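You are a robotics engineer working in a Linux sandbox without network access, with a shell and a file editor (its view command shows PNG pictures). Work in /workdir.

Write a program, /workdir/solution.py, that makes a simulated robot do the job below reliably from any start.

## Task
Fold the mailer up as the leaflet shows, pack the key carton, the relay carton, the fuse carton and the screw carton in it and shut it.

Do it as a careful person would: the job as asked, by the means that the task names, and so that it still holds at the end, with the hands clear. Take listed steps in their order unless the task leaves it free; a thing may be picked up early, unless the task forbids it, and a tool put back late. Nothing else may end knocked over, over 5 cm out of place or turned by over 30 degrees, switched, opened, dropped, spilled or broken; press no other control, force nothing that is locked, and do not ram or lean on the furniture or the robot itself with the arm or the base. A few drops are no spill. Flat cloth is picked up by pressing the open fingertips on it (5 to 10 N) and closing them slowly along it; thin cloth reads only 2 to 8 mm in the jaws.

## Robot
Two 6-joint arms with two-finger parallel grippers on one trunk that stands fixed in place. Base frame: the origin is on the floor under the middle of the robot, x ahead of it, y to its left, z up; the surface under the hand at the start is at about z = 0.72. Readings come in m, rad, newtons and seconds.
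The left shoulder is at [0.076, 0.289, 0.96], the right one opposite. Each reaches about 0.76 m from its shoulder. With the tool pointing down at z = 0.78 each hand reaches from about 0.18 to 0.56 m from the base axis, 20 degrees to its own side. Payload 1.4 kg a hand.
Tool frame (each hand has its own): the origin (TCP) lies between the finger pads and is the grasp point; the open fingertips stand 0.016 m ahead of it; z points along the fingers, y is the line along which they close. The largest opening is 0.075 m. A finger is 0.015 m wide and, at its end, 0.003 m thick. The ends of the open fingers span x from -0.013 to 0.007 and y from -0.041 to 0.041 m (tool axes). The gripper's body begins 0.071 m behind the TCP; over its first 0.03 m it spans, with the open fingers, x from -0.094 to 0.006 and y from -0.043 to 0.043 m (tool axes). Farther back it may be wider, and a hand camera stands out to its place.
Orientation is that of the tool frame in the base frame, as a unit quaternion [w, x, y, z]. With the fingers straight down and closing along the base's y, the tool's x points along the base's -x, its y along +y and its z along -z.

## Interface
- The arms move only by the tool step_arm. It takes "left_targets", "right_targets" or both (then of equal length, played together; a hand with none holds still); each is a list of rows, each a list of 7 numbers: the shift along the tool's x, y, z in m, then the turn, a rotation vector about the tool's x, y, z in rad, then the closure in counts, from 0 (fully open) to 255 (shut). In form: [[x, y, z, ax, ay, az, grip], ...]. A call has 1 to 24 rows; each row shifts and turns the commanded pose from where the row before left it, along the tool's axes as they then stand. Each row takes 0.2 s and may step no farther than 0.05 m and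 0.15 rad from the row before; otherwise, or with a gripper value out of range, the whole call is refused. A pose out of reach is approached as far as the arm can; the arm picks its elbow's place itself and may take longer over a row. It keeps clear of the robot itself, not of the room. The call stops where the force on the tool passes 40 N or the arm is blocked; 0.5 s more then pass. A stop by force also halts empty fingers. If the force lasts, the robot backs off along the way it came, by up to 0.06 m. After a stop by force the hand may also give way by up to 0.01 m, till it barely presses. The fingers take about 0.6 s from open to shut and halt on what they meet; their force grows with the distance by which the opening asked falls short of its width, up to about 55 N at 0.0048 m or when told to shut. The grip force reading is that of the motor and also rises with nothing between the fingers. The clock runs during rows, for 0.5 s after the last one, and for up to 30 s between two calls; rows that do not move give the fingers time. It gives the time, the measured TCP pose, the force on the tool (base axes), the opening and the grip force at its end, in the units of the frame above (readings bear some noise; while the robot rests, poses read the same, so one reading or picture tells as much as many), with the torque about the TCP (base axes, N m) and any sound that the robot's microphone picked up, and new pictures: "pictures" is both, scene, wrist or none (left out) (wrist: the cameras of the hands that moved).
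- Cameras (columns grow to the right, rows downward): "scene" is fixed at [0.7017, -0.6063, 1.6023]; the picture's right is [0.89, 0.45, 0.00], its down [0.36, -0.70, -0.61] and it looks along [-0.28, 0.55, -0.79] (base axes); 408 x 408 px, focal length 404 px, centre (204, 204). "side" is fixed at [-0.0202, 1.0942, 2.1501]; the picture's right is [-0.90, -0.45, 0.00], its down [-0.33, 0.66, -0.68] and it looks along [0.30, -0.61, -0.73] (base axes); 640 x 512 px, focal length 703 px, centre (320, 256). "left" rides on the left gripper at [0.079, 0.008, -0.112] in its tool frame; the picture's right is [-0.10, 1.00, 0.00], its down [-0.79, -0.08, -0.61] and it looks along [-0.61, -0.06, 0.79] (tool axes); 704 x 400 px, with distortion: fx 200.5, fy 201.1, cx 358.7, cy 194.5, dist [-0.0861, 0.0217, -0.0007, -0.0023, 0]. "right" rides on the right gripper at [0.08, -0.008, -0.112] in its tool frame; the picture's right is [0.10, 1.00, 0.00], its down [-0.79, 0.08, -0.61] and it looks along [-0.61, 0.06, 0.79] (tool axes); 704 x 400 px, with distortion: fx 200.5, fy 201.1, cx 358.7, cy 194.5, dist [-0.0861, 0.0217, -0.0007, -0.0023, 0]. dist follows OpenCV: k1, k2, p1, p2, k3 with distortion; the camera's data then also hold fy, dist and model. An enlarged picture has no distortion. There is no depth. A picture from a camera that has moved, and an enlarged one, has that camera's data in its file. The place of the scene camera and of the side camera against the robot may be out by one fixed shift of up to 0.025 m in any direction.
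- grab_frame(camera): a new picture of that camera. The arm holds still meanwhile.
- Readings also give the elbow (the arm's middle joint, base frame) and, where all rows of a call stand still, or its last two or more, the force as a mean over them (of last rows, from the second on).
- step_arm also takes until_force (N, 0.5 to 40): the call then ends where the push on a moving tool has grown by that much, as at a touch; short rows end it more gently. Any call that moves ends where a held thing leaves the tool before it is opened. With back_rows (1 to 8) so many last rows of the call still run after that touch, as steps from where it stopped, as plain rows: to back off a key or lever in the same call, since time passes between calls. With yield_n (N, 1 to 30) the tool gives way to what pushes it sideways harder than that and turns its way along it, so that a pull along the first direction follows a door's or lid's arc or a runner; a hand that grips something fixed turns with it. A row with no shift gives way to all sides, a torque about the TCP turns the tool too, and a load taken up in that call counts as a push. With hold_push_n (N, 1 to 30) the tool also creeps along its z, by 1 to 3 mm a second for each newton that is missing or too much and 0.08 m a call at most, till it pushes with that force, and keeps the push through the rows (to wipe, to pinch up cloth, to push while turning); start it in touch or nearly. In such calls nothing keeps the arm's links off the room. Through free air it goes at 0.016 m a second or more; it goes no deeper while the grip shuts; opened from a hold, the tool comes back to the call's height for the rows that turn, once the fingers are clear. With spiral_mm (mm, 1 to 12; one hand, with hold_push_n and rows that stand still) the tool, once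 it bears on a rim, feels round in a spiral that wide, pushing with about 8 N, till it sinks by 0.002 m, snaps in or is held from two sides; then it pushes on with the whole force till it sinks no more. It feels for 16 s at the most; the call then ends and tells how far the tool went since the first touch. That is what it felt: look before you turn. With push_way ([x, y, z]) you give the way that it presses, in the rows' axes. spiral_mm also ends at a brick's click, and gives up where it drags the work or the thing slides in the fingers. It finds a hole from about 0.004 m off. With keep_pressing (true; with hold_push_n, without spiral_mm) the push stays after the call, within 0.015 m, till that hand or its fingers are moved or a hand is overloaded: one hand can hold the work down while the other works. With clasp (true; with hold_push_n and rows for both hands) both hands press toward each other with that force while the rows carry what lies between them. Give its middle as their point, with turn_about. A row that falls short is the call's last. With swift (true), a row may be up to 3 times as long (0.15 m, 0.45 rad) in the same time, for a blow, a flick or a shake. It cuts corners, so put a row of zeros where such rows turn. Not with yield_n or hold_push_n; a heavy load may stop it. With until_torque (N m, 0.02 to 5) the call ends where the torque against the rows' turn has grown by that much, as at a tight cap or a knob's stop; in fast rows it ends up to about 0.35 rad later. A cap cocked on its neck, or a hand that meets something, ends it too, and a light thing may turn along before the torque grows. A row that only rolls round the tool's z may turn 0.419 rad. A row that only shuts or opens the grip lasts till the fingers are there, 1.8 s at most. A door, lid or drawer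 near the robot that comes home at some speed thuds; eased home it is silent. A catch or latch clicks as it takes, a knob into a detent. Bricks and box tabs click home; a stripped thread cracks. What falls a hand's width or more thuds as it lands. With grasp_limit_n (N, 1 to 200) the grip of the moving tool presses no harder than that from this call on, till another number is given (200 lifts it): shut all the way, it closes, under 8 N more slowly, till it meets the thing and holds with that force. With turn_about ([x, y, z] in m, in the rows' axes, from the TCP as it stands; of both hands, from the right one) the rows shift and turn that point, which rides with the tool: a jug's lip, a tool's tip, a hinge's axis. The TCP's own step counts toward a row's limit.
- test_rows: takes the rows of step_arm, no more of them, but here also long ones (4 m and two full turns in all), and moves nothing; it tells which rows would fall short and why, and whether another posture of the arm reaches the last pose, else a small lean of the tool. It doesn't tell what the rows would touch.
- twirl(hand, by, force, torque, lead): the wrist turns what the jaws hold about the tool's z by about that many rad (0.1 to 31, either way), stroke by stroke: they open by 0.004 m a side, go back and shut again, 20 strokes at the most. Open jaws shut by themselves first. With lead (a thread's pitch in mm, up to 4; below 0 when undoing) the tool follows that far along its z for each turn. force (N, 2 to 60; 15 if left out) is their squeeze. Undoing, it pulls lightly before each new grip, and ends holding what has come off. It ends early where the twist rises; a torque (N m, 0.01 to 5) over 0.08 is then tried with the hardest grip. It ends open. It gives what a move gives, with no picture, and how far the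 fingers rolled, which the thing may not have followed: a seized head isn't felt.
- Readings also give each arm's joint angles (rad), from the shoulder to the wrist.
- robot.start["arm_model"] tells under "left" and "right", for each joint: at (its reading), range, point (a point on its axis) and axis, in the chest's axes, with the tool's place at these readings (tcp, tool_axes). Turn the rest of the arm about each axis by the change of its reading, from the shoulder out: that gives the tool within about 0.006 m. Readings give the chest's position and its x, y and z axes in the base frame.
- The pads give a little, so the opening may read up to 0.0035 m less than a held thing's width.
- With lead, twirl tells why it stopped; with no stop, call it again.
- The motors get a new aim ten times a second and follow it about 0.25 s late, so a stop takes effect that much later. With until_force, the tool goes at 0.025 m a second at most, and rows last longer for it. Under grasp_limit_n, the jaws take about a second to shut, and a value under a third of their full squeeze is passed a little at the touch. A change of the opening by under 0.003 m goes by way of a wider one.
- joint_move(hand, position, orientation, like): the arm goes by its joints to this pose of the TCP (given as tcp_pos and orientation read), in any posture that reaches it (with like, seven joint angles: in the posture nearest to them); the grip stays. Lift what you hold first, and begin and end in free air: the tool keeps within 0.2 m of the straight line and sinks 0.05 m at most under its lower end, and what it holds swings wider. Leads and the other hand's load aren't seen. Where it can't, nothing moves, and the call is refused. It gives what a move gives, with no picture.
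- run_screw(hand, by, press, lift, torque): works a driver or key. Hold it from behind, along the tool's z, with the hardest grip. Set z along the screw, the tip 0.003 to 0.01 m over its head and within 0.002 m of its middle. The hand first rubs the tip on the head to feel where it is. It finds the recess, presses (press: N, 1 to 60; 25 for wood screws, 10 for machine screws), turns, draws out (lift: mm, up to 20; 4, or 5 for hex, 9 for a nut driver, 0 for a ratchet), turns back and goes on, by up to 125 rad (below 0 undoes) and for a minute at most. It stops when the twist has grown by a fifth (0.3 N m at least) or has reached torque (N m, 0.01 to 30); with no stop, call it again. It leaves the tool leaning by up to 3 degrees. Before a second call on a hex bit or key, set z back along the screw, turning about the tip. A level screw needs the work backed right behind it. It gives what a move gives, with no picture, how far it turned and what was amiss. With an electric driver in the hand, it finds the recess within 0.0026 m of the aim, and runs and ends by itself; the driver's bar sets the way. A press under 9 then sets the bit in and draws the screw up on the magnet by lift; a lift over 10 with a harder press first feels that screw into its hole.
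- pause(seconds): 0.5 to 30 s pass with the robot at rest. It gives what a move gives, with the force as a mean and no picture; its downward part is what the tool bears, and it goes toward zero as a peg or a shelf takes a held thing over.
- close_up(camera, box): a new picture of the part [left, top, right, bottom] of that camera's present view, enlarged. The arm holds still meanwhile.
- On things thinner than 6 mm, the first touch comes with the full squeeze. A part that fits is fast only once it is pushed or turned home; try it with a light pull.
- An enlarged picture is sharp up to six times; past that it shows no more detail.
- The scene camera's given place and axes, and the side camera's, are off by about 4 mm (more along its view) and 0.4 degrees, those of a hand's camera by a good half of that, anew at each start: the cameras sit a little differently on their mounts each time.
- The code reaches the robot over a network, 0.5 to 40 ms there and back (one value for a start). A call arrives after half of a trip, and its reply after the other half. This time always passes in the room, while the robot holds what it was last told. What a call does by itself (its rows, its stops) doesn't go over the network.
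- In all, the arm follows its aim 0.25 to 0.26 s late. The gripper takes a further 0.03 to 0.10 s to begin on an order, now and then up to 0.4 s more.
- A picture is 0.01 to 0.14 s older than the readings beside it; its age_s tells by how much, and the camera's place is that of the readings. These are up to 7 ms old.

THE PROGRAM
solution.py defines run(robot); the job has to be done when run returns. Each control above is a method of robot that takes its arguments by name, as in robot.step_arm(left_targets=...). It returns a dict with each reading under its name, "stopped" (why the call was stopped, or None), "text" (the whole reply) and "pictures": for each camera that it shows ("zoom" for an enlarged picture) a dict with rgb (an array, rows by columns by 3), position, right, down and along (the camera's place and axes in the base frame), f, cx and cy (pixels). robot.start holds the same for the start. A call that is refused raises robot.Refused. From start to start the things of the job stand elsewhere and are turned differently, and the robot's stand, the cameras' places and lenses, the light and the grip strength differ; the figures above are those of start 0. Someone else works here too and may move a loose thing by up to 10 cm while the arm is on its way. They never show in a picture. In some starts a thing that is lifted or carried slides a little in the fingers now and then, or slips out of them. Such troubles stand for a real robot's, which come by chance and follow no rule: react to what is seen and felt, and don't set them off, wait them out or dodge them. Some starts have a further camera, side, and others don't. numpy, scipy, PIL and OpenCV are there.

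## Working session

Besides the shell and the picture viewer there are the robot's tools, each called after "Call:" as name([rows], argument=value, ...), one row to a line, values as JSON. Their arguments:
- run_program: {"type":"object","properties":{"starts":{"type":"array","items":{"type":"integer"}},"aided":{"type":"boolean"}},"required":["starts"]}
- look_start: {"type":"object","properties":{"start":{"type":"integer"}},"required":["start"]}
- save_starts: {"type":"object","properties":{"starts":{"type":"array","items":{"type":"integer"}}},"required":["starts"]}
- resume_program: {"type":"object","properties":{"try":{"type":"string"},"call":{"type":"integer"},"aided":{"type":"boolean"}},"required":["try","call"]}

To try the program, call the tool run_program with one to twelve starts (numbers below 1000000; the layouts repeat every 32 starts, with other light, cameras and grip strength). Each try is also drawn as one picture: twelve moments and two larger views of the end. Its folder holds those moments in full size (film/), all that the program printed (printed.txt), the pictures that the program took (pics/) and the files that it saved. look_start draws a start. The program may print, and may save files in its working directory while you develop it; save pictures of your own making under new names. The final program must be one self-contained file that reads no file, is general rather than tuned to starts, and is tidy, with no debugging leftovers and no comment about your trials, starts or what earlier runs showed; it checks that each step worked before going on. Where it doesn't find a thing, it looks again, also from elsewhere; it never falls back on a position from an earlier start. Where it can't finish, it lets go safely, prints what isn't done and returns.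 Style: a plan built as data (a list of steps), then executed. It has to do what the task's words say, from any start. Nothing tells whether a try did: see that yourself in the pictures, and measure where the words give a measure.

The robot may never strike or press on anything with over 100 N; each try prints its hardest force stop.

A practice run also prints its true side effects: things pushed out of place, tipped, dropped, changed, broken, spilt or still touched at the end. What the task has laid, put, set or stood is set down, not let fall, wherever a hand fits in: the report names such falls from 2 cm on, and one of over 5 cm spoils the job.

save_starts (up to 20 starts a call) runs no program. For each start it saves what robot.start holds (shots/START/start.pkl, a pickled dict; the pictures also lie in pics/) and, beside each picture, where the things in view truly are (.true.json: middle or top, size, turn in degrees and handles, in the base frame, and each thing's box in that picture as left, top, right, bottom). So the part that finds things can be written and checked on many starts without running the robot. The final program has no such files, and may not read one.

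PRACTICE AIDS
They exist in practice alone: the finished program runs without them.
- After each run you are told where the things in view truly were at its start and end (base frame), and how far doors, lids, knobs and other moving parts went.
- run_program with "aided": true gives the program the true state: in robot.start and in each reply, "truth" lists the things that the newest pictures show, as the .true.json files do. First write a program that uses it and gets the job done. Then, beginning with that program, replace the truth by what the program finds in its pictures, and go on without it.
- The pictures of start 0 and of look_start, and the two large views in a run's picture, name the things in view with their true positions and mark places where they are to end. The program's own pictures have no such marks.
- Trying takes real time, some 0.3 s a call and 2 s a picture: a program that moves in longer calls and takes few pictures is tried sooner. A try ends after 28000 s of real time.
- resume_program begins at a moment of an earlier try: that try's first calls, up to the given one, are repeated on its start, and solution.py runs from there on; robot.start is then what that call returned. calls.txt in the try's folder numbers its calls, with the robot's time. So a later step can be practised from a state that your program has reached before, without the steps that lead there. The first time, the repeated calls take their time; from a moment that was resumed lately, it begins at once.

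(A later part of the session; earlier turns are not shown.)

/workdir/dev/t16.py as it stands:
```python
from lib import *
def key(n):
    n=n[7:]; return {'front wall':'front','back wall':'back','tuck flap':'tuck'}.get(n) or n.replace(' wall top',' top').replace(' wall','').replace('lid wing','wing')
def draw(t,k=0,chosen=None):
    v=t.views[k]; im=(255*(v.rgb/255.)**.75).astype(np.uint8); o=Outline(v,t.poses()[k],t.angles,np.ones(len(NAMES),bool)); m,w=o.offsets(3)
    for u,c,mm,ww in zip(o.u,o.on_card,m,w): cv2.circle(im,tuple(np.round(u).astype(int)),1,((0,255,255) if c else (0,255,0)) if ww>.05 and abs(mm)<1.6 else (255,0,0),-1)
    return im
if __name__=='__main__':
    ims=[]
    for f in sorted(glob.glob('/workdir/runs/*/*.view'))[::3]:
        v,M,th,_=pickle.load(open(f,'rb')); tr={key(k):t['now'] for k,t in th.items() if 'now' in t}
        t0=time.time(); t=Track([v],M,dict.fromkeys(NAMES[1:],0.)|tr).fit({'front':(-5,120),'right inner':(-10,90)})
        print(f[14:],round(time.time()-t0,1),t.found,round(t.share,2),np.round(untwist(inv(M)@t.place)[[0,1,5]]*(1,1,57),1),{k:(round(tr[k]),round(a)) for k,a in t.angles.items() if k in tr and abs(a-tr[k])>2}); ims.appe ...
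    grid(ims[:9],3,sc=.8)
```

View /tmp/m.png

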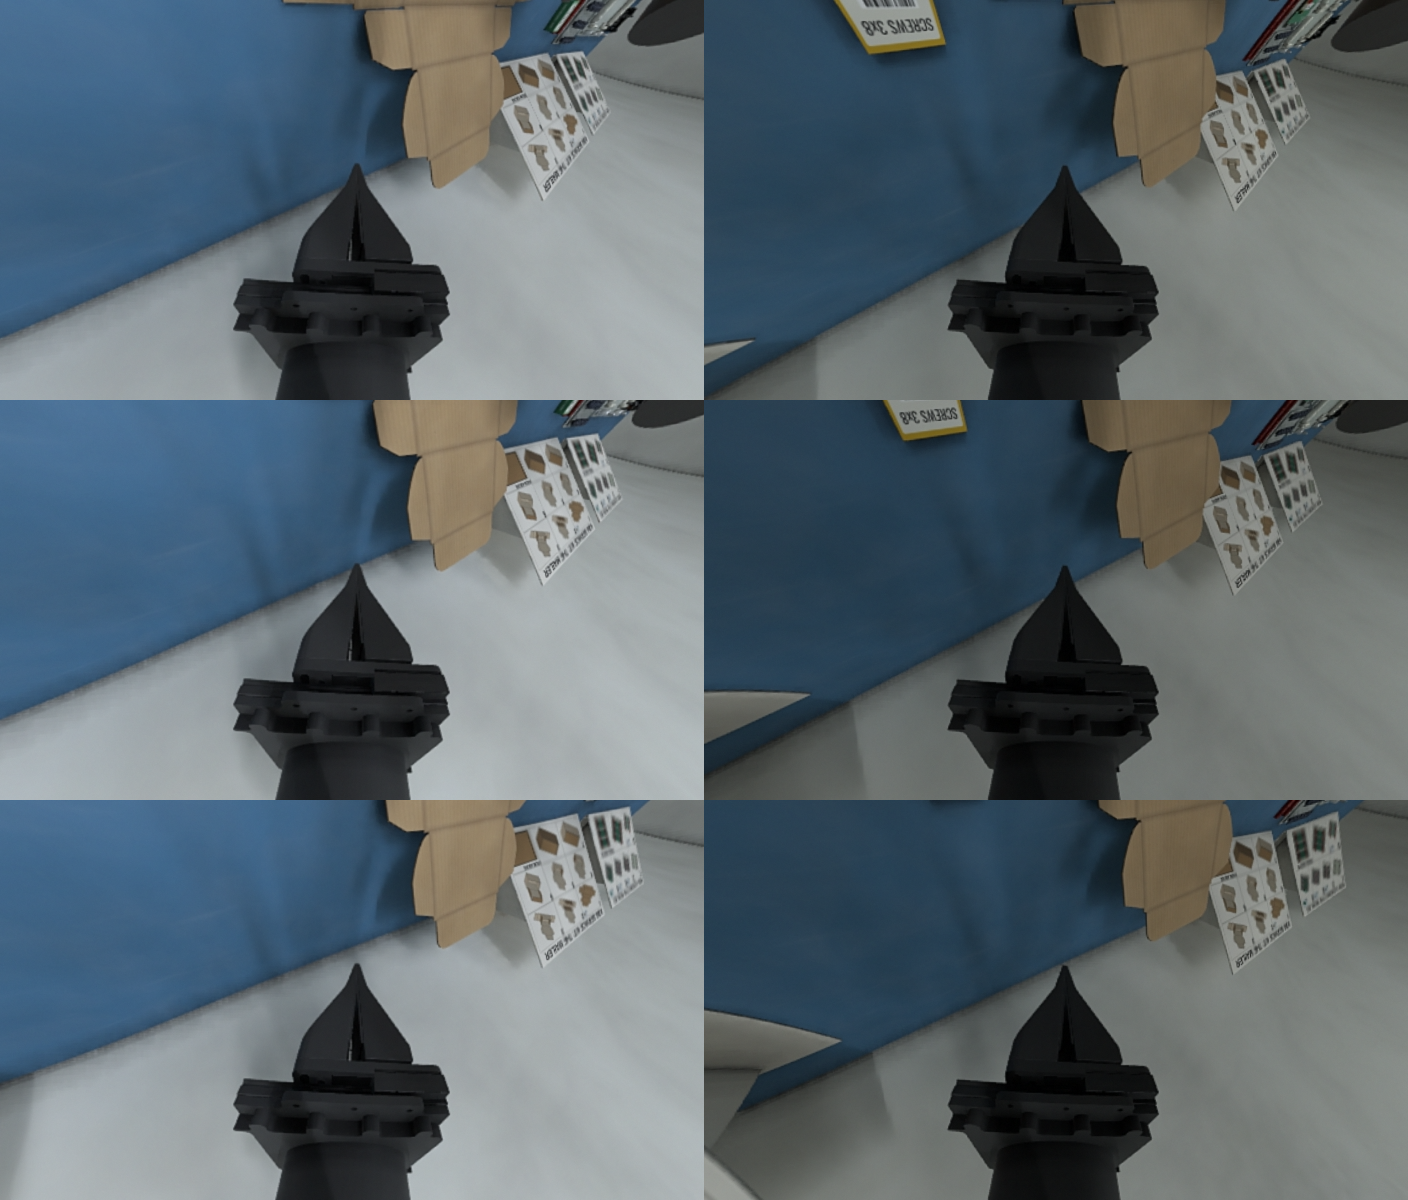

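```bash
cd /workdir; cat src/p1_geom.py | sed -n 20,94p; cat src/p2_arm.py; cat dev/over.py | head -90; cat dev/stub.sh
```

```text
def sin(a):
    return np.sin(np.radians(a))


def cos(a):
    return np.cos(np.radians(a))


def unit(v):
    v = np.asarray(v, float)
    return v / (np.linalg.norm(v, axis=-1, keepdims=True) + 1e-12)


def turn(axis, degrees):
    return Rotation.from_rotvec(unit(axis) * np.radians(degrees)).as_matrix()


def frame(p=(0, 0, 0), R=np.eye(3)):
    T = np.eye(4)
    T[:3, :3], T[:3, 3] = R, p
    return T


def flat_frame(x, y, yaw, z=BENCH):
    return frame((x, y, z), turn((0, 0, 1), yaw))


def yaw_of(T):
    return np.degrees(np.arctan2(T[1, 0], T[0, 0]))


def wrap(a, period=360):
    return (a + period / 2) % period - period / 2


def inv(T):
    return frame(-T[:3, :3].T @ T[:3, 3], T[:3, :3].T)


def apply(T, P):
    return np.asarray(P, float) @ T[:3, :3].T + T[:3, 3]


def twist(v):
    return frame(v[:3], Rotation.from_rotvec(v[3:6]).as_matrix())


def untwist(T):
    return np.r_[T[:3, 3], Rotation.from_matrix(T[:3, :3]).as_rotvec()]


def blend(A, B, t):
    return A @ twist(untwist(inv(A) @ B) * t)


def tool(z, fin):
    """Orientation with the fingers along z and their fins (the tool's -x) toward `fin`."""
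    z = unit(z)
    x = unit(z * (z @ fin) - np.asarray(fin, float))
    return np.column_stack([x, np.cross(z, x), z])


def leaning(tilt, toward, fin):
    """Fingers `tilt` degrees off straight down, tips toward heading `toward`, fins toward heading `fin`."""
    return turn((sin(toward), -cos(toward), 0), tilt) @ tool((0, 0, -1), (cos(fin), sin(fin), 0))


def stance(outward, forward=0, fin=90):
    """In the mailer's frame: the hand leans so far toward +x and toward -y, its fins toward heading `fin`."""
    return turn((0, 1, 0), outward) @ turn((1, 0, 0), forward) @ leaning(0, 0, fin)


def lookup(table, key):
    table = np.array(table, float)
    return [np.interp(key, table[:, 0], column) for column in table.T[1:]]
# ---------------------------------------------------------------- arms

JOINTS = [0, 1, 3, 4, 5, 6]
STIFFNESS = np.array([80, 80, 80, 10, 10, 10]) * 1e3      # N mm / rad
FLEX = np.array([.5, .5, 4, 4, 4, 4]) * 1e-6              # rad / N mm, beyond the encoders
DRAG = np.array([4, 13, 8, 6, 8, 6]) * 1e-3               # rad by which friction holds a joint back
SHOULDER_TORQUE = 9300                                    # N mm; with more, the arm counts as blocked
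STRAIGHT = .52                                            # rad; with a straighter elbow, friction reads as a great force
MOST_BIAS = np.array([.03, .03, .03, .12, .1, .05])
LINK_MASS = np.array([1.3, 1, .45, .4, .65])
SHOULDER = np.array([60, 300])                            # the left arm's upright axis
OPEN = 75.0
TIP = np.array([1., 0, 16])


def read_pose(reply, hand):
    w, x, y, z = reply[hand + '_orientation']
    return frame(np.array(reply[hand + '_tcp_pos']) * 1e3, Rotation.from_quat([x, y, z, w]).as_matrix())


class Arm:
    """One arm: its kinematics, what calibration adds to them, and the command that it holds."""

    def __init__(self, start, hand):
        model, chest = start['arm_model'][hand], np.array(start['chest position'])
        self.hand, self.side = hand, 1 if hand == 'right' else -1
        self.at, self.range = np.array(model['at'])[JOINTS], np.array(model['range'])[JOINTS]
        self.points, self.axes = (np.array(model['point'])[JOINTS] + chest) * 1e3, unit(np.array(model['axis'])[JOINTS])
        self.home = frame((np.array(model['tcp']) + chest) * 1e3, Rotation.from_matrix(np.array(model['tool_axes']).T).as_matrix())
        self.skew = [np.cross(np.eye(3), a) for a in self.axes]
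        self.nominal_mount = frame((79.5, -7.75 * self.side, -111.3),
                                   Rotation.from_euler('xyz', (-37.74, 0, 90 - 5.585 * self.side), degrees=True).as_matrix())
        self.mount, self.offset, self.gain = self.nominal_mount, np.zeros(6), np.zeros(6)
        self.way, self.opening, self.tip, self.adrift = np.zeros(6), OPEN, TIP, False
        self.sent = read_pose(start, hand)
        self.read(start)
        self.restart()

    def read(self, reply):
        self.q = np.array(reply[self.hand + '_joint angles'])[JOINTS]
        self.gap = reply[self.hand + '_finger_gap'] * 1e3
        self.force, self.torque = np.array(reply[self.hand + '_force']), np.array(reply[self.hand + '_torque']) * 1e3

    def restart(self):
        """Take up the aim from where the arm stands."""
        self.aim, self.goal, self.push, self.bias = self.pose(), self.q.copy(), np.zeros(3), np.zeros(6)

    def chain(self, q):
        R, p, axes, points = np.eye(3), np.zeros(3), [], []
        for d, axis, point, K in zip(q - self.at, self.axes, self.points, self.skew):
            axes.append(R @ axis)
            points.append(R @ point + p)
            R = R @ (np.eye(3) + np.sin(d) * K + (1 - np.cos(d)) * K @ K)
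            p = points[-1] - R @ point
        return frame(p, R) @ self.home, np.array(axes), np.array(points)

    def jacobian(self, q):
        T, axes, points = self.chain(q)
        return T, np.vstack([np.cross(axes, T[:3, 3] - points).T, axes.T])

    def gravity(self, q):
        T, A, P = self.chain(q)
        centres = np.array([(P[1] + P[2]) / 2, (P[2] + P[3]) / 2, P[4], P[5], apply(T, (-40, 0, -80))])
        levers = np.array([np.zeros(3)] + [LINK_MASS[j - 1:] @ (centres[j - 1:] - P[j]) for j in range(1, 6)])
        return 9.81 * (A[:, 1] * levers[:, 0] - A[:, 0] * levers[:, 1])

    def error(self, q):
        """By how much the joints truly stand beyond the readings q."""
        return self.offset + self.gain * (q - self.at) + FLEX * self.gravity(q)

    def pose(self):
        """Where the tool truly is."""
        load = self.jacobian(self.q)[1].T @ np.r_[self.force, self.torque] * (np.linalg.norm(self.force) > 6)
        return self.chain(self.q + self.error(self.q) + FLEX * load / 2)[0]

    def solve(self, T, q):
        """Readings at which the tool is truly at T, and the miss in mm."""
        q = q + self.error(q)
        for _ in range(40):
            A, J = self.jacobian(q)
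            e = np.r_[T[:3, 3] - A[:3, 3], Rotation.from_matrix(T[:3, :3] @ A[:3, :3].T).as_rotvec() * 200]
            if np.abs(e).max() < .05:
                break
            J[3:] *= 200
            d = J.T @ np.linalg.solve(J @ J.T + 100 * np.eye(6), e)
            q = q + d * min(1, .5 / np.abs(d).max())
            q[2] = max(q[2], .3)
        return q - self.error(q - self.error(q)), np.abs(e).max()

    def room(self, q):
        """How far, in rad, the joints are from their stops and the elbow from straight."""
        return min((q - self.range[:, 0]).min(), (self.range[:, 1] - q).min(), q[2] - STRAIGHT)

    def reach(self, T, elbow=np.pi):
        """The room at pose T; below 0 if it is out of reach or needs the elbow bent further than this."""
        q, miss = self.solve(T, self.at)
        return self.room(q) if miss < 1 and q[2] < elbow else -1 - miss / 100

    def nearest(self, T):
        """Readings within the joints' ranges that put the tip where T has it, with the tool turned as nearly as can be."""
        def miss(q):
            A = inv(T) @ self.chain(q + self.error(q))[0]
            return np.r_[apply(A, self.tip) - self.tip, untwist(A)[3:] * 25]
        bounds = np.maximum(self.range[:, 0], (-9, -9, STRAIGHT, -9, -9, -9)) + .05, self.range[:, 1] - .05
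        return least_squares(miss, np.clip(self.goal, *bounds), bounds=bounds, max_nfev=20).x

    def legs(self, A, B):
        """The way between two poses of the tip, split in two where the wrist has far to roll."""
        if np.trace(A[:3, :3].T @ B[:3, :3]) > 0:
            return [(A, B)]
        q = self.solve(B @ frame(-self.tip), self.at)[0]
        middle = frame((A[:3, 3] + B[:3, 3]) / 2, self.chain((q + self.goal) / 2)[0][:3, :3])
        return [(A, middle), (middle, B)]

    def steer(self):
        """Lean the command against what keeps the tool off its aim."""
        lag = self.goal - self.solve(self.pose(), self.q)[0]
        self.bias = np.clip(self.bias + .7 * lag, -MOST_BIAS, MOST_BIAS)

    def command(self, T, push):
        """The pose to send so that the soft joints bring the tool to T with its tip pushing so."""
        q, miss = self.solve(T, self.goal)
        q = q if miss < 1 and self.room(q) > .05 else self.nearest(T)
        self.way, self.goal = np.clip(self.way + (q - self.goal) / .002, -1, 1), q
        A, J = self.jacobian(q)
        torque = J.T @ np.r_[push, np.cross(A[:3, :3] @ self.tip, push)]
        torque *= min(1, SHOULDER_TORQUE / (abs(torque[1]) + 1))
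        return self.chain(np.clip(q + self.way * DRAG + self.bias + torque * (1 / STIFFNESS + FLEX / 2), *(self.range + (.02, -.02)).T))[0]

"""Dev overlay: logs, records views, saves states, resumes."""
import sys,os; sys.path.insert(0,'/workdir/dev')
import lib
from lib import *
from t16 import key
import traceback
def where():
    f=sys._getframe(); o=[]
    while f:
        if '/src/p8' in f.f_code.co_filename: o.append(f'{f.f_code.co_name}:{f.f_lineno}')
        f=f.f_back
    return o[0] if o else '-'
def SH(n): return {'front':'F','back':'B','lid':'lid','tuck':'tuck'}.get(n) or ''.join(w[0] for w in n.split())
def tframe(t): return flat_frame(*np.array(t['centre'][:2])*1e3,t['yaw'],z=t['foot_top_z'][0]*1e3)
class Dev(Job):
    def __init__(s,robot,fix=True):
        s.robot=robot; s.full=open('full.txt','w'); s.out=open('log.txt','w'); s.tr=open('trace.txt','w'); s.step=0; s.r=robot.start
        if robot.start['t']>0:
            me=np.r_[robot.start['t']/50,robot.start['left_joint angles'],robot.start['right_joint angles']]
            c=[(round(np.abs(np.array(k)-me).max(),3),-int(f.split('/')[3][:3]),f) for f in glob.glob('/workdir/runs/*/s*.key') for k in [json.load(open(f))]]
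            d,_,f=min(c); s.__dict__.update(pickle.load(open(f[:-3]+'st','rb'))); s.p('resumed',f[14:],d)
        else:
            s.calls=0; s.th={}; s.new={}; Job.__init__(s,robot); s.note(robot.start)
        s.fix=fix; s.troubles=[]; s.__dict__.pop("failures",0)
        for a in s.arms.values(): a.adrift=getattr(a,'adrift',False)
    def p(s,*a): print(*a,file=s.out,flush=True); print('>>',*a,file=s.tr,flush=True)
    def note(s,r):
        s.full.write(f'#{s.calls} '+r['text']+'\n\n'); s.full.flush(); s.r=r
        if r.get('truth') and r.get('pictures'): s.new.update({t['name']:t for t in r['truth']}); s.th.update(s.new)
    def call(s,c,**k):
        if c=='step_arm': s.new={}
        try: r=Job.call(s,c,**k)
        except s.robot.Refused as e: s.p('  REFUSED',where(),str(e)[:200]); raise
        s.calls+=1; s.note(r)
        if 'left the tool' in (r.get('stopped') or ''): s.p(f'  #{s.calls} {where()} left the tool')
        if 'left_tcp_pos' in r: s.key=[r['t']/50,*r['left_joint angles'],*r['right_joint angles']]
        return r
    def move(s,place,paths,**k):
        try: Job.move(s,place,paths,**k)
        finally:
            M=np.eye(4) if s.place is None else s.place; o=f"#{s.calls} {s.r.get('t',0):.0f}s {where()} "
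            for h in paths:
                a=s.arms[h]; t=apply(inv(M)@a.pose(),a.tip); o+=f"{h[0].upper()}{ints(t)} e{ints(t-apply(inv(M)@a.aim,a.tip))} F{ints(M[:3,:3].T@a.force)} "
                if a.room(a.goal)<.06: o+=f'!!room{a.goal} '
                if abs(a.gap-a.opening)>1.5: o+=f"gap{a.gap:.1f} "
            extra=[l for l in s.r['text'].split('\n') if not l.startswith(('left_','right_','t:','chest','stopped','stops so')) and 'joints allow' not in l]
            if s.r.get('stopped'): o+='STOP '+s.r['stopped'][:150]
            if extra: o+=' | '+' '.join(extra)[:200]
            if any(f in SPY[0] for f in stack()) and not s.r.get('stopped'):
                r0=s.r; s.call('grab_frame',camera='scene'); o+=' {'+' '.join(f'{SH(n)}{t:.1f}' for n,t in s.truths().items() if n.split()[-1] in SPY[1] and abs(t)>2)+s.off()+'}'; s.r=r0
            print(o,file=s.tr,flush=True)
            if 'STOP' in o or '!!' in o or (extra and 'click' not in o): s.p('  '+o)
    def look(s,*c):
        V=Job.look(s,*c)
        for v in V: v.call=s.calls; v.th=dict(s.new)
        s.last=V; return V
    def dump(s,name,obj):
        def lean(v):
            w=object.__new__(View); w.__dict__.update(v.__dict__); w.image=None; w.arm=None; return w
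        obj=dict(obj); obj['views']=[lean(v) for v in obj['views']]; pickle.dump(obj,open(f'{name}{s.calls:03d}.pk','wb'))
    def truths(s): return {key(k):t['now'] for k,t in s.new.items() if 'now' in t and k.startswith('mailer')}
    def off(s):
        if 'mailer' not in s.new: return ''
        d=inv(tframe(s.new['mailer']))@s.place; return f" d{ints(d[:2,3])},{yaw_of(d):.1f}"+(f" tilt{s.new['mailer']['tilt']}" if s.new['mailer']['tilt'] else '')
    def see(s,loose=(),side=None):
        P,A,err=s.place,dict(s.angles),None; c0=s.calls
        try: Job.see(s,loose,side)
        except Trouble as e: err=e
        tr=s.truths(); d=inv(P)@s.place; s.dump('see',dict(views=s.last,place=P,angles=A,loose=loose,truth=tr,after=s.place,mailer=s.new.get('mailer')))
        o=f"  see#{s.calls} {TR[0].share:.2f}/{TR[0].found:.0f}{'+'*(s.calls-c0>2)} mv{ints(d[:2,3])},{yaw_of(d):.1f}{s.off()} "
        for n in creases_in(loose):
            o+=f"{SH(n)}{s.angles[n]:.0f}"+(f"({tr[n]:.0f})" if n in tr and abs(tr[n]-s.angles[n])>2 else '')+' '
            if n in tr and abs(tr[n]-s.angles[n])>6:
                o+='OVR ' if s.fix else 'BAD '
                if s.fix: s.angles[n]=tr[n]
        o+=' '.join(f"[{SH(n)}{t:.0f}]" for n,t in tr.items() if n not in creases_in(loose) and abs(t-s.angles[n])>6)
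        s.p(o)
        if err: raise err
    def save(s):
        json.dump(s.key,open(f's{s.calls}.key','w'))
        pickle.dump({k:v for k,v in s.__dict__.items() if k not in('full','out','tr','robot','r','last')},open(f's{s.calls}.st','wb'))
    def zoom(s,name,cam='scene',p=(0,0,30),half=70):
        c=s.cam; u=c.project(apply(inv(c.pose)@s.place,p)); r=s.call('close_up',camera=cam,box=[int(u[0]-half),int(u[1]-half),int(u[0]+half),int(u[1]+half)])
        cv2.imwrite(name+'.png',r['pictures']['zoom']['rgb'][:,:,::-1])
TR=[None]; SPY=[(),()]
_fit=Track.fit
def fit(t,loose): TR[0]=t; return _fit(t,loose)
Track.fit=fit
def cerr(job,name,T):
    t=job.new.get(name+' carton') or job.th.get(name+' carton')
cat > /workdir/solution.py <<F
import sys; sys.path.insert(0,'/workdir/dev')
from over import *
$1
def run(robot): devrun(robot,fix=False,tries=${2:-4}${3:-})
F
```

```bash
cd /workdir; cat src/p8a_prepare.py src/p8b_cartons.py
```

```text
# ---------------------------------------------------------------- steps: getting ready

STATION = (395, -70)
PACKING = (385, 0)
SWEPT = ((0, 0, 400, 300), (130, 190, 260, 100), (0, -15, 660, 60))     # middle and size of where the hands go low
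CALIBRATION = (((150, -20, 130), (0, 0, 180)), ((160, 50, 100), (25, 110, 195)),
               ((140, -30, 70), (10, 135, 135)), ((150, 10, 70), (30, 180, 100)))
LOOKOUTS = (((330, 360, 160), (0, 0, 135)), ((430, 400, 180), (0, 0, 180)), ((300, 470, 170), (10, 90, 160)), ((400, 290, 170), (0, 0, 170)))


def look_from(job, place, p, lean):
    point = to(p, leaning(*lean), opening=OPEN, tip=TIP)
    job.go(RIGHT, point, point, place, wait=2)
    return job.look(*HANDS)


def blank_sights(views, place):
    fits = [(view, *fit_flat(view, find_blank([view], place)[0])) for view in views if view.arm]
    return [(view, T, info) for view, T, info, found in fits
            if found > 100 and abs((view.pose @ T)[2, 3] - BENCH) < 60 and (view.pose @ T)[2, 2] > cos(9)]


def calibrated(job, sights):
    if len({view.arm for view, _, _ in sights}) < 2:
        return False
    place, sets, misfit = calibrate(job.arms, sights, job.place)
    if misfit < 2.2:
        job.place = place
        for hand, arm in job.arms.items():
            arm.offset, arm.gain, arm.mount = sets[hand]
            arm.aim = arm.pose()
    return misfit < 2.2


def survey(job):
    """Find the blank, calibrate both arms on it, then map the bench and the cartons."""
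    views = job.look('scene', *HANDS)
    job.place = find_blank(views)[0]
    sights, views, roughly = blank_sights(views, job.place), views[1:], False
    for place, (p, lean) in [(job.near(), pose) for pose in CALIBRATION] + [(ROOM, pose) for pose in LOOKOUTS[:2]]:
        roughly = roughly or calibrated(job, sights)
        views += look_from(job, place, p, lean)
        sights += blank_sights(views[-2:], job.place)
    if len(sights) < 8 or not calibrated(job, sights):
        raise Trouble('the blank was not seen well enough')
    for view in views:
        view.pose = view.arm.chain(view.q + view.arm.error(view.q))[0] @ view.arm.mount
    for name in CARTONS:
        job.cartons[name] = locate(job, name, views)
    job.bench = Bench(views, footprint(job.place) + [rectangle(T, *CARTONS[name][:2]) for name, T in job.cartons.items()])


def locate(job, name, views=(), least=LIKELY):
    """Find a carton anywhere in these views, or else from further lookouts."""
    sights = [(least, None)]
    for lookout in (*LOOKOUTS, None):
        sights += [sight_carton(view, name, view.pose[:3, 3] + 100 * view.pose[:3, 2], 300) for view in views]
        score, T = max(sights, key=lambda sight: sight[0])
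        if score > SURE or lookout is None:
            break
        views = look_from(job, ROOM, *lookout)
    if T is None:
        raise Trouble(f'the {name} carton is not seen')
    return T


def between(A, B, t):
    return flat_frame(*(A[:2, 3] + t * (B[:2, 3] - A[:2, 3])), yaw_of(A) + t * wrap(yaw_of(B) - yaw_of(A)))


def distance(A, B):
    """How far the mailer's rim moves from one place to the other."""
    return np.linalg.norm(A[:2, 3] - B[:2, 3]) + 200 * abs(np.radians(wrap(yaw_of(A) - yaw_of(B))))


def plan_route(job):
    """Choose where the blank is to lie, and a way there that keeps clear of all that has to stay."""
    def route(shift):
        n = int((distance(job.place, goal) + np.hypot(*shift)) / 7) + 2
        return [frame((*(shift * sin(180 * t)), 0)) @ between(job.place, goal, t) for t in np.linspace(0, 1, n)]

    def cost(shift):
        return np.mean([max(0, 50 - bench.clearance(place)) ** 2 for place in route(shift)]) / 20 + np.hypot(*shift) / 10
    bench = job.bench
    x = STATION[0] if bench.edge < 257 else np.clip(STATION[0], bench.edge + 66, bench.edge + 88)
    goal = min((flat_frame(x, y, -90) for y in range(STATION[1], -171, -10)), key=lambda T: max(0, 18 - bench.clearance(T)) - T[1, 3] / 20)
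    shifts = sorted(np.mgrid[-90:91:30, -150:61:30].reshape(2, -1).T, key=cost)
    job.route = route(next((shift for shift in shifts if can_slide(job, route(shift))), shifts[0]))


def round_box(place):
    """Where a hand that takes a carton would brush the folded box or its open lid."""
    return rectangle(place @ frame((0, 150, 0)), 490, 500)


def working_area(job):
    """The part of the bench that the blank and the hands sweep."""
    areas = [outline for place in job.route[::3] + job.route[-1:] for outline in footprint(place)]
    for place in job.route[-1], flat_frame(*STATION, -90):
        areas += [rectangle(place @ frame((x, y, 0)), length, width) for x, y, length, width in SWEPT]
    return job.bench.stamp(areas + [round_box(flat_frame(*PACKING, -90))], 30)


NOOKS = {1: (162, -68, -45), 2: (162, 68, 45), 3: (116, 128.5, 15), 4: (97, 241, 35)}
CAGES = [((a, side), (b, -side)) for side in (RIGHT, LEFT) for a, b in ((1, 2), (2, 1), (1, 4), (4, 1), (1, 3), (3, 1), (3, 3))]


def nook_point(place, nook, out=0):
    (x, y, way), side = NOOKS[nook[0]], nook[1]
    return apply(place, (side * (x + out * cos(way)), y + out * sin(way), 0))


def poking(side, p):
    """A comfortable orientation for a fingertip at p on the bench."""
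    way = p[:2] - SHOULDER * (1, -side)
    x, y = unit(way) * np.clip((np.hypot(*way) - 410) / 5, 0, 30) - (np.interp(p[0], (180, 270), (30, 0)), 0)
    return leaning(np.hypot(x, y), np.degrees(np.arctan2(y, x)), side * np.interp(p[0], (220, 330), (85, 60)))


def reachable(arm, T, elbow=np.pi):
    corners = apply(T, [(86, 0, -117), (-94, 43, -70), (-94, -43, -70), (6, 43, -70), (6, -43, -70)])
    return corners[0, 0] > 197 and corners[:, 0].min() > 172 and arm.reach(T, elbow) > .1


def cage_reach(job, cage, route):
    """For how many places of the route the two hands can keep their fingertips in these nooks."""
    for i in range(0, len(route) + 2, 3):
        right, left = (nook_point(route[min(i, len(route) - 1)], nook, 15 * (i == 0)) for nook in cage)
        if left[1] - right[1] < 130 or not all(
                p[0] > max(job.bench.edge + 10, 180) and reachable(job.arm(side), frame(p, poking(side, p)) @ frame(-TIP))
                for side, p in ((RIGHT, right), (LEFT, left))):
            return max(i - 2, 0)
    return len(route)


def best_cage(job, route):
    return max(((cage_reach(job, cage, route), cage) for cage in CAGES), key=lambda choice: choice[0])


def can_slide(job, route):
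    count = best_cage(job, route)[0]
    return count == len(route) or count > 5 and can_slide(job, route[count - 1:])


def slide_along(job, cage, route):
    def paths(points):
        return {hand_of(side): points(side, nook, mate) for side, nook, mate in zip((RIGHT, LEFT), cage, cage[::-1])}

    def at(side, nook, place, out=0, z=0, **more):
        p = nook_point(place, nook, out)
        return to(p - z * poking(side, p)[:, 2], poking(side, p), opening=0, tip=TIP, **more)

    def sliding(side, nook, mate):
        z = np.clip(job.tip(side)[2], -4, 4)
        return [at(side, nook, B, z=z, push=unit(nook_point(B, mate) - nook_point(B, nook)) + (0, 0, -2)
                   + unit(nook_point(B, nook) - nook_point(A, nook))) for A, B in zip([job.place] + stretch, stretch)]
    job.move(np.eye(4), paths(lambda side, nook, _: at(side, nook, route[0], 15, 100)), wait=2)
    job.see()
    if distance(job.place, route[0]) > 25:
        return
    job.move(np.eye(4), paths(lambda side, nook, _: [at(side, nook, job.place, 13, 14, speed=22), at(side, nook, job.place, 13, push=(0, 0, -2), speed=4)]), wait=2)
    for stretch in [[job.place]] + [route[i:i + 5] for i in range(1, len(route), 5)] + [route[-1:]]:
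        job.move(np.eye(4), paths(sliding), speed=9)
        job.place = stretch[-1]
        if max(np.linalg.norm(job.tip(side) - job.aim(side)) for side in (RIGHT, LEFT)) > 35:
            break
        for arm in job.arms.values():
            arm.steer()
    for side in (RIGHT, LEFT):
        job.relax(side)
    job.move(np.eye(4), paths(lambda side, nook, _: [at(side, nook, job.place, 4), at(side, nook, job.place, 8, 12, speed=6),
                                                     at(side, nook, job.place, 8, 110)]))
    job.rest()
    job.see()


def slide(job):
    """Cage the flat blank between two fingertips, set in opposite nooks of its outline, and slide it."""
    for _ in range(8):
        if distance(job.place, job.route[-1]) < 24:
            return job.rest()
        ahead = job.route[min(int(np.argmin([distance(job.place, T) for T in job.route])) + 3, len(job.route) - 1):]
        route = [between(job.place, ahead[0], t) for t in np.linspace(0, 1, int(distance(job.place, ahead[0]) / 7) + 2)] + ahead[1:]
        count, cage = best_cage(job, route)
        if count < 2:
            break
        slide_along(job, cage, route[:count])
    raise Trouble('the blank is not at the working place')


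# ---------------------------------------------------------------- steps: the cartons

GRASP_HEIGHT = 4
BERTHS = {'key': (0, 34, 20), 'relay': (-43, -14, 10), 'fuse': (7, -14, 10), 'screw': (50, -14, 10)}
ASIDE = to((450, 310, 170), leaning(0, 0, 135), tip=TIP)
WIDE = REST | dict(p=(285, -20, 125), opening=OPEN)
UPRIGHT = [frame((0, 0, GRASP_HEIGHT), leaning(0, 0, fin)) @ frame(-TIP) for fin in (0, 180)]
LEANING = [frame((0, 0, GRASP_HEIGHT + tilt / 10), leaning(tilt, fin + back, fin)) @ frame(-TIP)
           for tilt in (12, 24, 34) for fin in (0, 180, 90, 270) for back in (0, 180)]


def raised(T, z):
    """The tool's pose T drawn back along the fingers till it is z higher."""
    return T @ frame((0, 0, z / T[2, 2]))


def tool_to(T, **more):
    return to(apply(T, TIP), T[:3, :3], tip=TIP, **more)


def grasp_width(name, grasp):
    return np.abs(grasp[:2, 1]) @ CARTONS[name][:2]


def side_of(T):
    return LEFT if T[1, 3] > 0 else RIGHT


def can_grasp(job, side, name, T, grasp, elbow=2.3):
    return grasp_width(name, grasp) < 55 and all(reachable(job.arm(side), raised(T @ grasp, z), elbow=elbow) for z in (0, 80))


def grasps_for(job, side, name, T, grasps):
    """The grasps by which this hand can take a carton at T, the handiest first."""
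    return sorted((G for G in grasps if can_grasp(job, side, name, T, G)), key=lambda G: 10 * G[2, 2] - job.arm(side).reach(T @ G))


def see_carton(job, side, name, T, span=130):
    score, seen = sight_carton(job.look(hand_of(side))[0], name, T[:3, 3], span, T[2, 3])
    return aligned(seen, T) if score + .2 * (distance(aligned(seen, T), T) < 40) > LIKELY else None


def aligned(T, like):
    return T if abs(wrap(yaw_of(T) - yaw_of(like))) < 90 else T @ flat_frame(0, 0, 180, 0)


def pick(job, side, name, grasp):
    """Hover, look again, and take the carton if it still lies there. Tells whether it did."""
    hand, arm, T, width = hand_of(side), job.arm(side), job.cartons[name], grasp_width(name, grasp)
    job.move(np.eye(4), {hand: tool_to(raised(T @ grasp, 80), opening=OPEN)}, wait=0)
    for _ in range(3):
        T = job.cartons[name]
        job.move(np.eye(4), {hand: tool_to(raised(T @ grasp, 60))}, wait=2)
        seen = see_carton(job, side, name, T)
        job.cartons[name] = locate(job, name) if seen is None else seen
        if seen is None or distance(seen, T) > 45 or not can_grasp(job, side, name, seen, grasp, 2.4):
            return False
        if distance(seen, T) < 18:
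            break
    goal = job.cartons[name] @ grasp
    job.move(np.eye(4), {hand: [tool_to(raised(goal, 30), speed=15, opening=min(width + 30, OPEN)), tool_to(goal, speed=7)]}, wait=2)
    if arm.pose()[2, 3] < goal[2, 3] + 6:
        job.move(np.eye(4), {hand: to(opening=0)}, wait=2, grasp_limit_n=20)
        if abs(arm.gap - width + 1.5) < 4:
            return True
    raise Trouble(f'the {name} carton was missed')


def lift(job, side, height):
    job.move(np.eye(4), {hand_of(side): tool_to(raised(job.arm(side).aim, height), speed=15)}, wait=0, carrying=True)


def holds(job, side, name, grasp):
    return job.arm(side).gap > grasp_width(name, grasp) - 6


def bring(job, side, name, grasp, over):
    job.move(np.eye(4), {hand_of(side): tool_to(over)}, speed=25, wait=2, carrying=True)
    if not holds(job, side, name, grasp):
        raise Trouble(f'the {name} carton slipped out')


def set_down(job, side, name, grasp, goal, height):
    """Carry the held carton to `goal` at this height, see how it sits in the fingers, set it down and let go."""
    hand, arm = hand_of(side), job.arm(side)
    bring(job, side, name, grasp, raised(goal @ grasp, height))
    expected = arm.pose() @ inv(grasp)
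    seen = see_carton(job, side, name, expected, 30)
    if seen is not None:
        shift = inv(expected) @ seen
        goal = goal @ frame((-shift[0, 3] * abs(grasp[1, 1]), -shift[1, 3] * abs(grasp[0, 1]), 0))
    job.cartons[name] = goal
    job.move(np.eye(4), {hand: [tool_to(raised(goal @ grasp, 15), speed=12), tool_to(goal @ grasp, speed=4)]}, wait=2, carrying=True)
    job.move(np.eye(4), {hand: to(opening=grasp_width(name, grasp) + 11)}, wait=2, grasp_limit_n=200)
    job.move(np.eye(4), {hand: tool_to(raised(arm.aim, max(height, 70)), speed=15)}, wait=2)


def inside(job, T, margin=0):
    return (np.abs(apply(inv(job.place), T[:3, 3])[:2]) < np.array([96, 62]) + margin).all()


def find_fallen(job, side, name, under):
    """Look for a carton that has slipped out. If it fell by the mailer and is nowhere on the bench, it lies in the mailer."""
    seen = see_carton(job, side, name, under, 200)
    if seen is not None and not inside(job, seen):
        return seen
    if not inside(job, under, 45):
        return under
    with suppress(Trouble):
        return locate(job, name, least=SURE)
    return job.place


@contextmanager
def minding(job, side, name, grasp, way=()):
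    """If carrying goes wrong, take the carton back along `way` to where it lay, or see where it has got to."""
    origin, arm = job.cartons[name], job.arm(side)
    try:
        yield
    except (Trouble, job.robot.Refused):
        job.halt()
        held, under = holds(job, side, name, grasp), arm.pose() @ inv(grasp)
        lift(job, side, max(BENCH + 90 - under[2, 3], 0))
        job.anchor()
        if held:
            for pose in way:
                bring(job, side, name, grasp, pose)
            set_down(job, side, name, grasp, origin, 85)
        else:
            job.open(side, OPEN)
            job.cartons[name] = find_fallen(job, side, name, flat_frame(*under[:2, 3], yaw_of(under)))
        raise


def overlaps(job, name, T, area):
    return (job.bench.stamp([rectangle(T, *CARTONS[name][:2])]) & area).any()


def parking_places(job, name, area, taker, grasps):
    """Free places outside the area, nearest first, from which the hand `taker` can take the carton by one of these grasps."""
    bench = job.bench
    others = bench.stamp([rectangle(T, *CARTONS[n][:2]) for n, T in job.cartons.items() if n != name], 30)
    blocked = cv2.dilate(bench.taken.astype(np.uint8), np.ones((11, 13))) | others | area | (bench.points[..., 0] < bench.edge + 20)
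    spots = bench.points[::4, ::4][blocked[::4, ::4] == 0]
    spots = spots[(spots[:, 0] > 215) & (np.linalg.norm(spots - SHOULDER * (1, -taker), axis=1) < (480 if grasps is UPRIGHT else 560))]
    for p in spots[np.argsort(np.linalg.norm(spots - job.cartons[name][:2, 3], axis=1))]:
        for T in (flat_frame(*p, yaw) for yaw in (0, 90, 45, 135)):
            if not overlaps(job, name, T, blocked) and all(
                    any(can_grasp(job, taker, name, flat_frame(p[0] + dx, p[1], yaw_of(T) + dyaw), G) for G in grasps)
                    for dx, dyaw in ((-15, -10), (-15, 10), (15, 0))):
                yield from (T, T @ flat_frame(0, 0, 180, 0))


def parkings(job, name, area):
    """Ways to move a carton out of the area: to where it is easy to take, else hard to take, else to the other hand."""
    T = job.cartons[name]
    for outside, other, grasps in ((area, 1, UPRIGHT), (area, 1, LEANING), (job.bench.stamp(footprint(job.place), 30), -1, UPRIGHT + LEANING)):
        for side in (side_of(T), -side_of(T)):
            handy = grasps_for(job, side, name, T, UPRIGHT + LEANING)[:3]
            for goal in parking_places(job, name, outside, side * other, grasps) if handy else ():
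                yield from ((side, G, goal) for G in handy if can_grasp(job, side, name, goal, G))


def park(job, name, area):
    for _ in range(4):
        side, grasp, goal = next(parkings(job, name, area), (None,) * 3)
        if grasp is None:
            raise Trouble(f'the {name} carton cannot be moved aside')
        job.go(-side, ASIDE, place=ROOM)
        if pick(job, side, name, grasp):
            with minding(job, side, name, grasp):
                lift(job, side, 32)
                set_down(job, side, name, grasp, goal, 32)
            seen = see_carton(job, side, name, goal)
            job.cartons[name] = locate(job, name) if seen is None else seen
            return
    raise Trouble(f'the {name} carton keeps moving')


def clear(job, name):
    """Move a carton aside if it lies where the blank or the hands will go."""
    area = working_area(job)
    for _ in range(4):
        if not overlaps(job, name, job.cartons[name], cv2.erode(area.astype(np.uint8), np.ones((5, 5)))):
            return
        park(job, name, area)
    raise Trouble(f'the {name} carton is still in the way')


def packing_spot(T):
    """Where the box is to stand while a carton is taken from T: aside, if the carton has fallen close to it."""
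    y = T[1, 3] - PACKING[1]
    return PACKING[0], PACKING[1] - np.sign(y) * np.clip(215 - abs(y), 0, 70)


def pack(job, name):
    """Take a carton from the bench and lay it in its berth, coming in from the side, ahead of the lid's wings."""
    x, y, tilt = BERTHS[name]
    for _ in range(5):
        if inside(job, job.cartons[name]):
            job.rest()
            return job.see(WALLS)
        carry(job, packing_spot(job.cartons[name]))
        job.go(RIGHT, WIDE, WIDE, job.near(), wait=2)
        job.see(WALLS)
        side = side_of(job.cartons[name])
        grasp = next(iter(grasps_for(job, side, name, job.cartons[name], UPRIGHT)), None)
        if grasp is None:
            park(job, name, job.bench.stamp([round_box(job.place)], 30))
        elif pick(job, side, name, grasp):
            berth = frame((x, y, CARD + tilt / 5), stance(0, tilt, 180 * (x + 10 * side > 0)) @ grasp[:3, :3].T)
            beside = raised(job.place @ frame((285 * side - x, -10 - y, 0)) @ berth @ grasp, 85)
            with minding(job, side, name, grasp, [beside]):
                lift(job, side, 85)
                bring(job, side, name, grasp, beside)
                job.see(side=-side)
                set_down(job, side, name, grasp, job.place @ berth, 85)
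            seen = see_carton(job, side, name, job.place @ frame((x, y, CARD)))
            job.cartons[name] = job.place @ berth if seen is None else seen
            job.go(side, to((210, -30, 110)))
    raise Trouble(f'the {name} carton is not in the mailer')
```

```bash
cd /workdir; cat runs/097_start203/printed.txt | cut -c1-200; wc -l runs/097_start203/calls.txt; sed -n 90,140p dev/over.py; cat dev/dry2.py | head -60
```

```text
Could not pack the fuse carton: the fuse carton cannot be moved aside
Could not pack the fuse carton: the fuse carton cannot be moved aside
Could not pack the fuse carton: the fuse carton cannot be moved aside
Could not pack the fuse carton: the fuse carton cannot be moved aside
Could not pack the fuse carton: the fuse carton cannot be moved aside
Not done: pack the fuse carton; pack the screw carton; fold the right wing; fold the left wing and the tuck flap; swing the lid down; press the lid shut
393 runs/097_start203/calls.txt
    t=job.new.get(name+' carton') or job.th.get(name+' carton')
    if T is None or t is None: return 'None' if T is None else ints(T[:2,3])
    return f"{ints(T[:2,3])} d{ints(T[:2,3]-np.array(t['centre'][:2])*1e3)},{wrap(yaw_of(T)-t['yaw']-90*(name in ('fuse','screw')),180):.0f}"+(f" tilt{t['tilt']}" if t['tilt'] else '')
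_see_carton,_locate=lib.see_carton,lib.locate
def see_carton(job,side,name,T,*a):
    R=_see_carton(job,side,name,T,*a); job.dump('car',dict(views=job.last,name=name,T=T,a=a,R=R)); job.p(f'  {where()}#{job.calls} {name[0]} {cerr(job,name,R)}'); return R
def locate(job,name,views=(),**k):
    if views and name=='key': job.dump('sur',dict(views=views,th=job.th,place=job.place))
    T=_locate(job,name,views,**k); job.p(f'  locate {name[0]} {cerr(job,name,T)}')
    t=job.th.get(name+' carton')
    if job.fix and t and np.linalg.norm(T[:2,3]-np.array(t['centre'][:2])*1e3)>35: job.p('  OVR'); return tframe(t)@flat_frame(0,0,90*(name in ('fuse','screw')),0)
    return T
lib.see_carton,lib.locate=see_carton,locate
def devrun(robot,last=99,fix=True,tries=3,skip=()):
    job=Dev(robot,fix); lib.TRIES=tries
    if not hasattr(job,'cam'): job.cam=View(robot.start['pictures']['scene']); job.cam.rgb=job.cam.image=None
    def wrapped(k,st):
        def act(job,*a):
            job.step=k; c=job.calls; t0=time.process_time()
            if k in skip: return
            if c: job.save()
            print(f'== {k} {st.title}',file=job.tr)
            try: st.action(job,*a)
            except (Trouble,robot.Refused) as e:
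                job.p(f'{k} {st.action.__name__}{a} #{c}-{job.calls} FAIL {str(e)[:150]}')
                if job.place is not None: job.zoom(f'z{job.calls:03d}',half=90); job.p('   ',' '.join(f'{SH(n)}{t:.0f}' for n,t in job.truths().items() if abs(t)>2),job.off())
                raise
            if job.calls>c: job.p(f"{k} {st.action.__name__} #{c} {job.key[0]*50:.0f}s"+(job.off() if k==0 else '')+(f' cpu{time.process_time()-t0:.0f}' if time.process_time()-t0>8 else ''))
            if st.action is plan_route: job.p(f'  edge{job.bench.edge:.0f} goal{ints(job.route[-1][:2,3])}')
        return st._replace(action=act)
    try: left=execute(job,[wrapped(k,st) for k,st in enumerate(PLAN[:last+1])],job.step)
    except Exception: job.p(traceback.format_exc()[-900:]); return job
    if not left and last<len(PLAN)-1: job.step=last+1; job.save()
    job.p('END',len(left),job.calls); return job
def stack():
    f=sys._getframe(); o=[]
    while f: o.append(f.f_code.co_name); f=f.f_back
    return o
"""Plays the plan with ideal arms; reports reach per step."""
import sys; sys.path.insert(0,'/workdir/dev')
import lib
from lib import *
import multiprocessing as mp
cv2.setNumThreads(1)
def callers():
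    f=sys._getframe(); o={}
    while f: o.setdefault(f.f_code.co_name,f); f=f.f_back
    return o
class R_:
    class Refused(Exception): pass
class Dry(Job):
    def __init__(s,n):
        r=R_(); r.start=load(n); Job.__init__(s,r); th=truth(n); m=th['mailer']; s.place=flat_frame(*np.array(m['centre'][:2])*1e3,m['yaw']); s.worst=[]; s.t=0; s.log=[]; s.trace=[]
        s.cartons={k:flat_frame(*np.array(th[k+' carton']['centre'][:2])*1e3,th[k+' carton']['yaw']+90*(k in('fuse','screw'))) for k in CARTONS}
        s.bench=Bench([View(p) for p in r.start['pictures'].values()],footprint(s.place)+[rectangle(T,CARTONS[k][0]+30,CARTONS[k][1]+30) for k,T in s.cartons.items()])
        for a in s.arms.values():
            a.command=(lambda T,push,a=a,f=a.command: s.cmd(a,f,T,push))
    def cmd(s,a,f,T,push):
        c=f(T,push); cam=apply(c,(86,0,-117)); plat=(cam[0]-190)/200 if 735<cam[2]<880 else 1; q,miss=a.solve(T,a.goal)
        room=a.room(q) if miss<1 else -1
        if room<.05:
            A=inv(T)@a.chain(a.goal+a.error(a.goal))[0]; room=-round(np.degrees(np.linalg.norm(untwist(A)[3:]))+100*int(np.linalg.norm(apply(A,a.tip)-a.tip)),1)
        s.trace.append((a.hand,T,a.opening,s.place,dict(s.angles)))
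        if min(room,plat)<.1:
            fs=[v for k,v in callers().items() if 'p8' in v.f_code.co_filename or k=='one']; s.worst.append((round(min(room,plat),2),a.hand[0]+'P'*int(plat<room),f'{fs[0].f_code.co_name}:{fs[0].f_lineno}'))
        return c
    def call(s,c,**k):
        s.t+=.6+.2*len(k.get('left_targets',k.get('right_targets',[]))); C=callers(); s.clicks+=1
        for h,a in s.arms.items():
            a.q=a.goal.copy(); a.force=np.zeros(3)
            if h+'_targets' in k:
                a.gap=a.opening
                if a.opening==0:
                    for n,g in(('take_front',2),('pinch_up',60),('lock_side',9),('pinch_wing',7),('pick',0),('lift',60),('bring',60),('set_down',60)):
                        if n in C: a.gap=g or C[n].f_locals['width']-1.5; break
        return dict(stopped=None,text='')
    def see(s,loose=(),side=None): s.t+=2
    def see_closely(s,side): return s.place
    def expect(s,n,lo,hi): s.angles[n]=30 if lo in(20,18) else 5 if hi==30 else 90
lib.see_carton=lambda job,side,name,T,span=0:T
def one(n):
    j=Dry(n); o=f'{n} edge{j.bench.edge:.0f}'; t0=time.time()
    for a,side in((j.arms['left'],-1),(j.arms['right'],1)): j.go(side,to(LOOKOUTS[1][0],leaning(*LOOKOUTS[1][1]),tip=TIP),place=ROOM)
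    for k,st in enumerate(PLAN[1:last],1):
        j.worst=[]; was={k:v for k,v in j.cartons.items()}
        if st.action is square_back: j.angles['back']=70
        try: st.action(j,*st.arguments)
        except Trouble as e: o+=f' [{st.title}: {e}]'; break
        if st.action is plan_route: o+=f' st{ints(j.route[-1][:2,3])}'
        if st.action is clear and was[st.arguments[0]] is not j.cartons[st.arguments[0]]: o+=f' {st.arguments[0][0]}{ints(j.cartons[st.arguments[0]][:2,3])}'
        if j.worst: o+=f' {k}:'+','.join(map(str,min(j.worst)))
    return o+f' t={j.t:.0f} cpu{time.time()-t0:.0f}'
if __name__=='__main__':
    last=int(sys.argv[1]); print('\n'.join(mp.Pool(2).map(one,eval(sys.argv[2]))))
```

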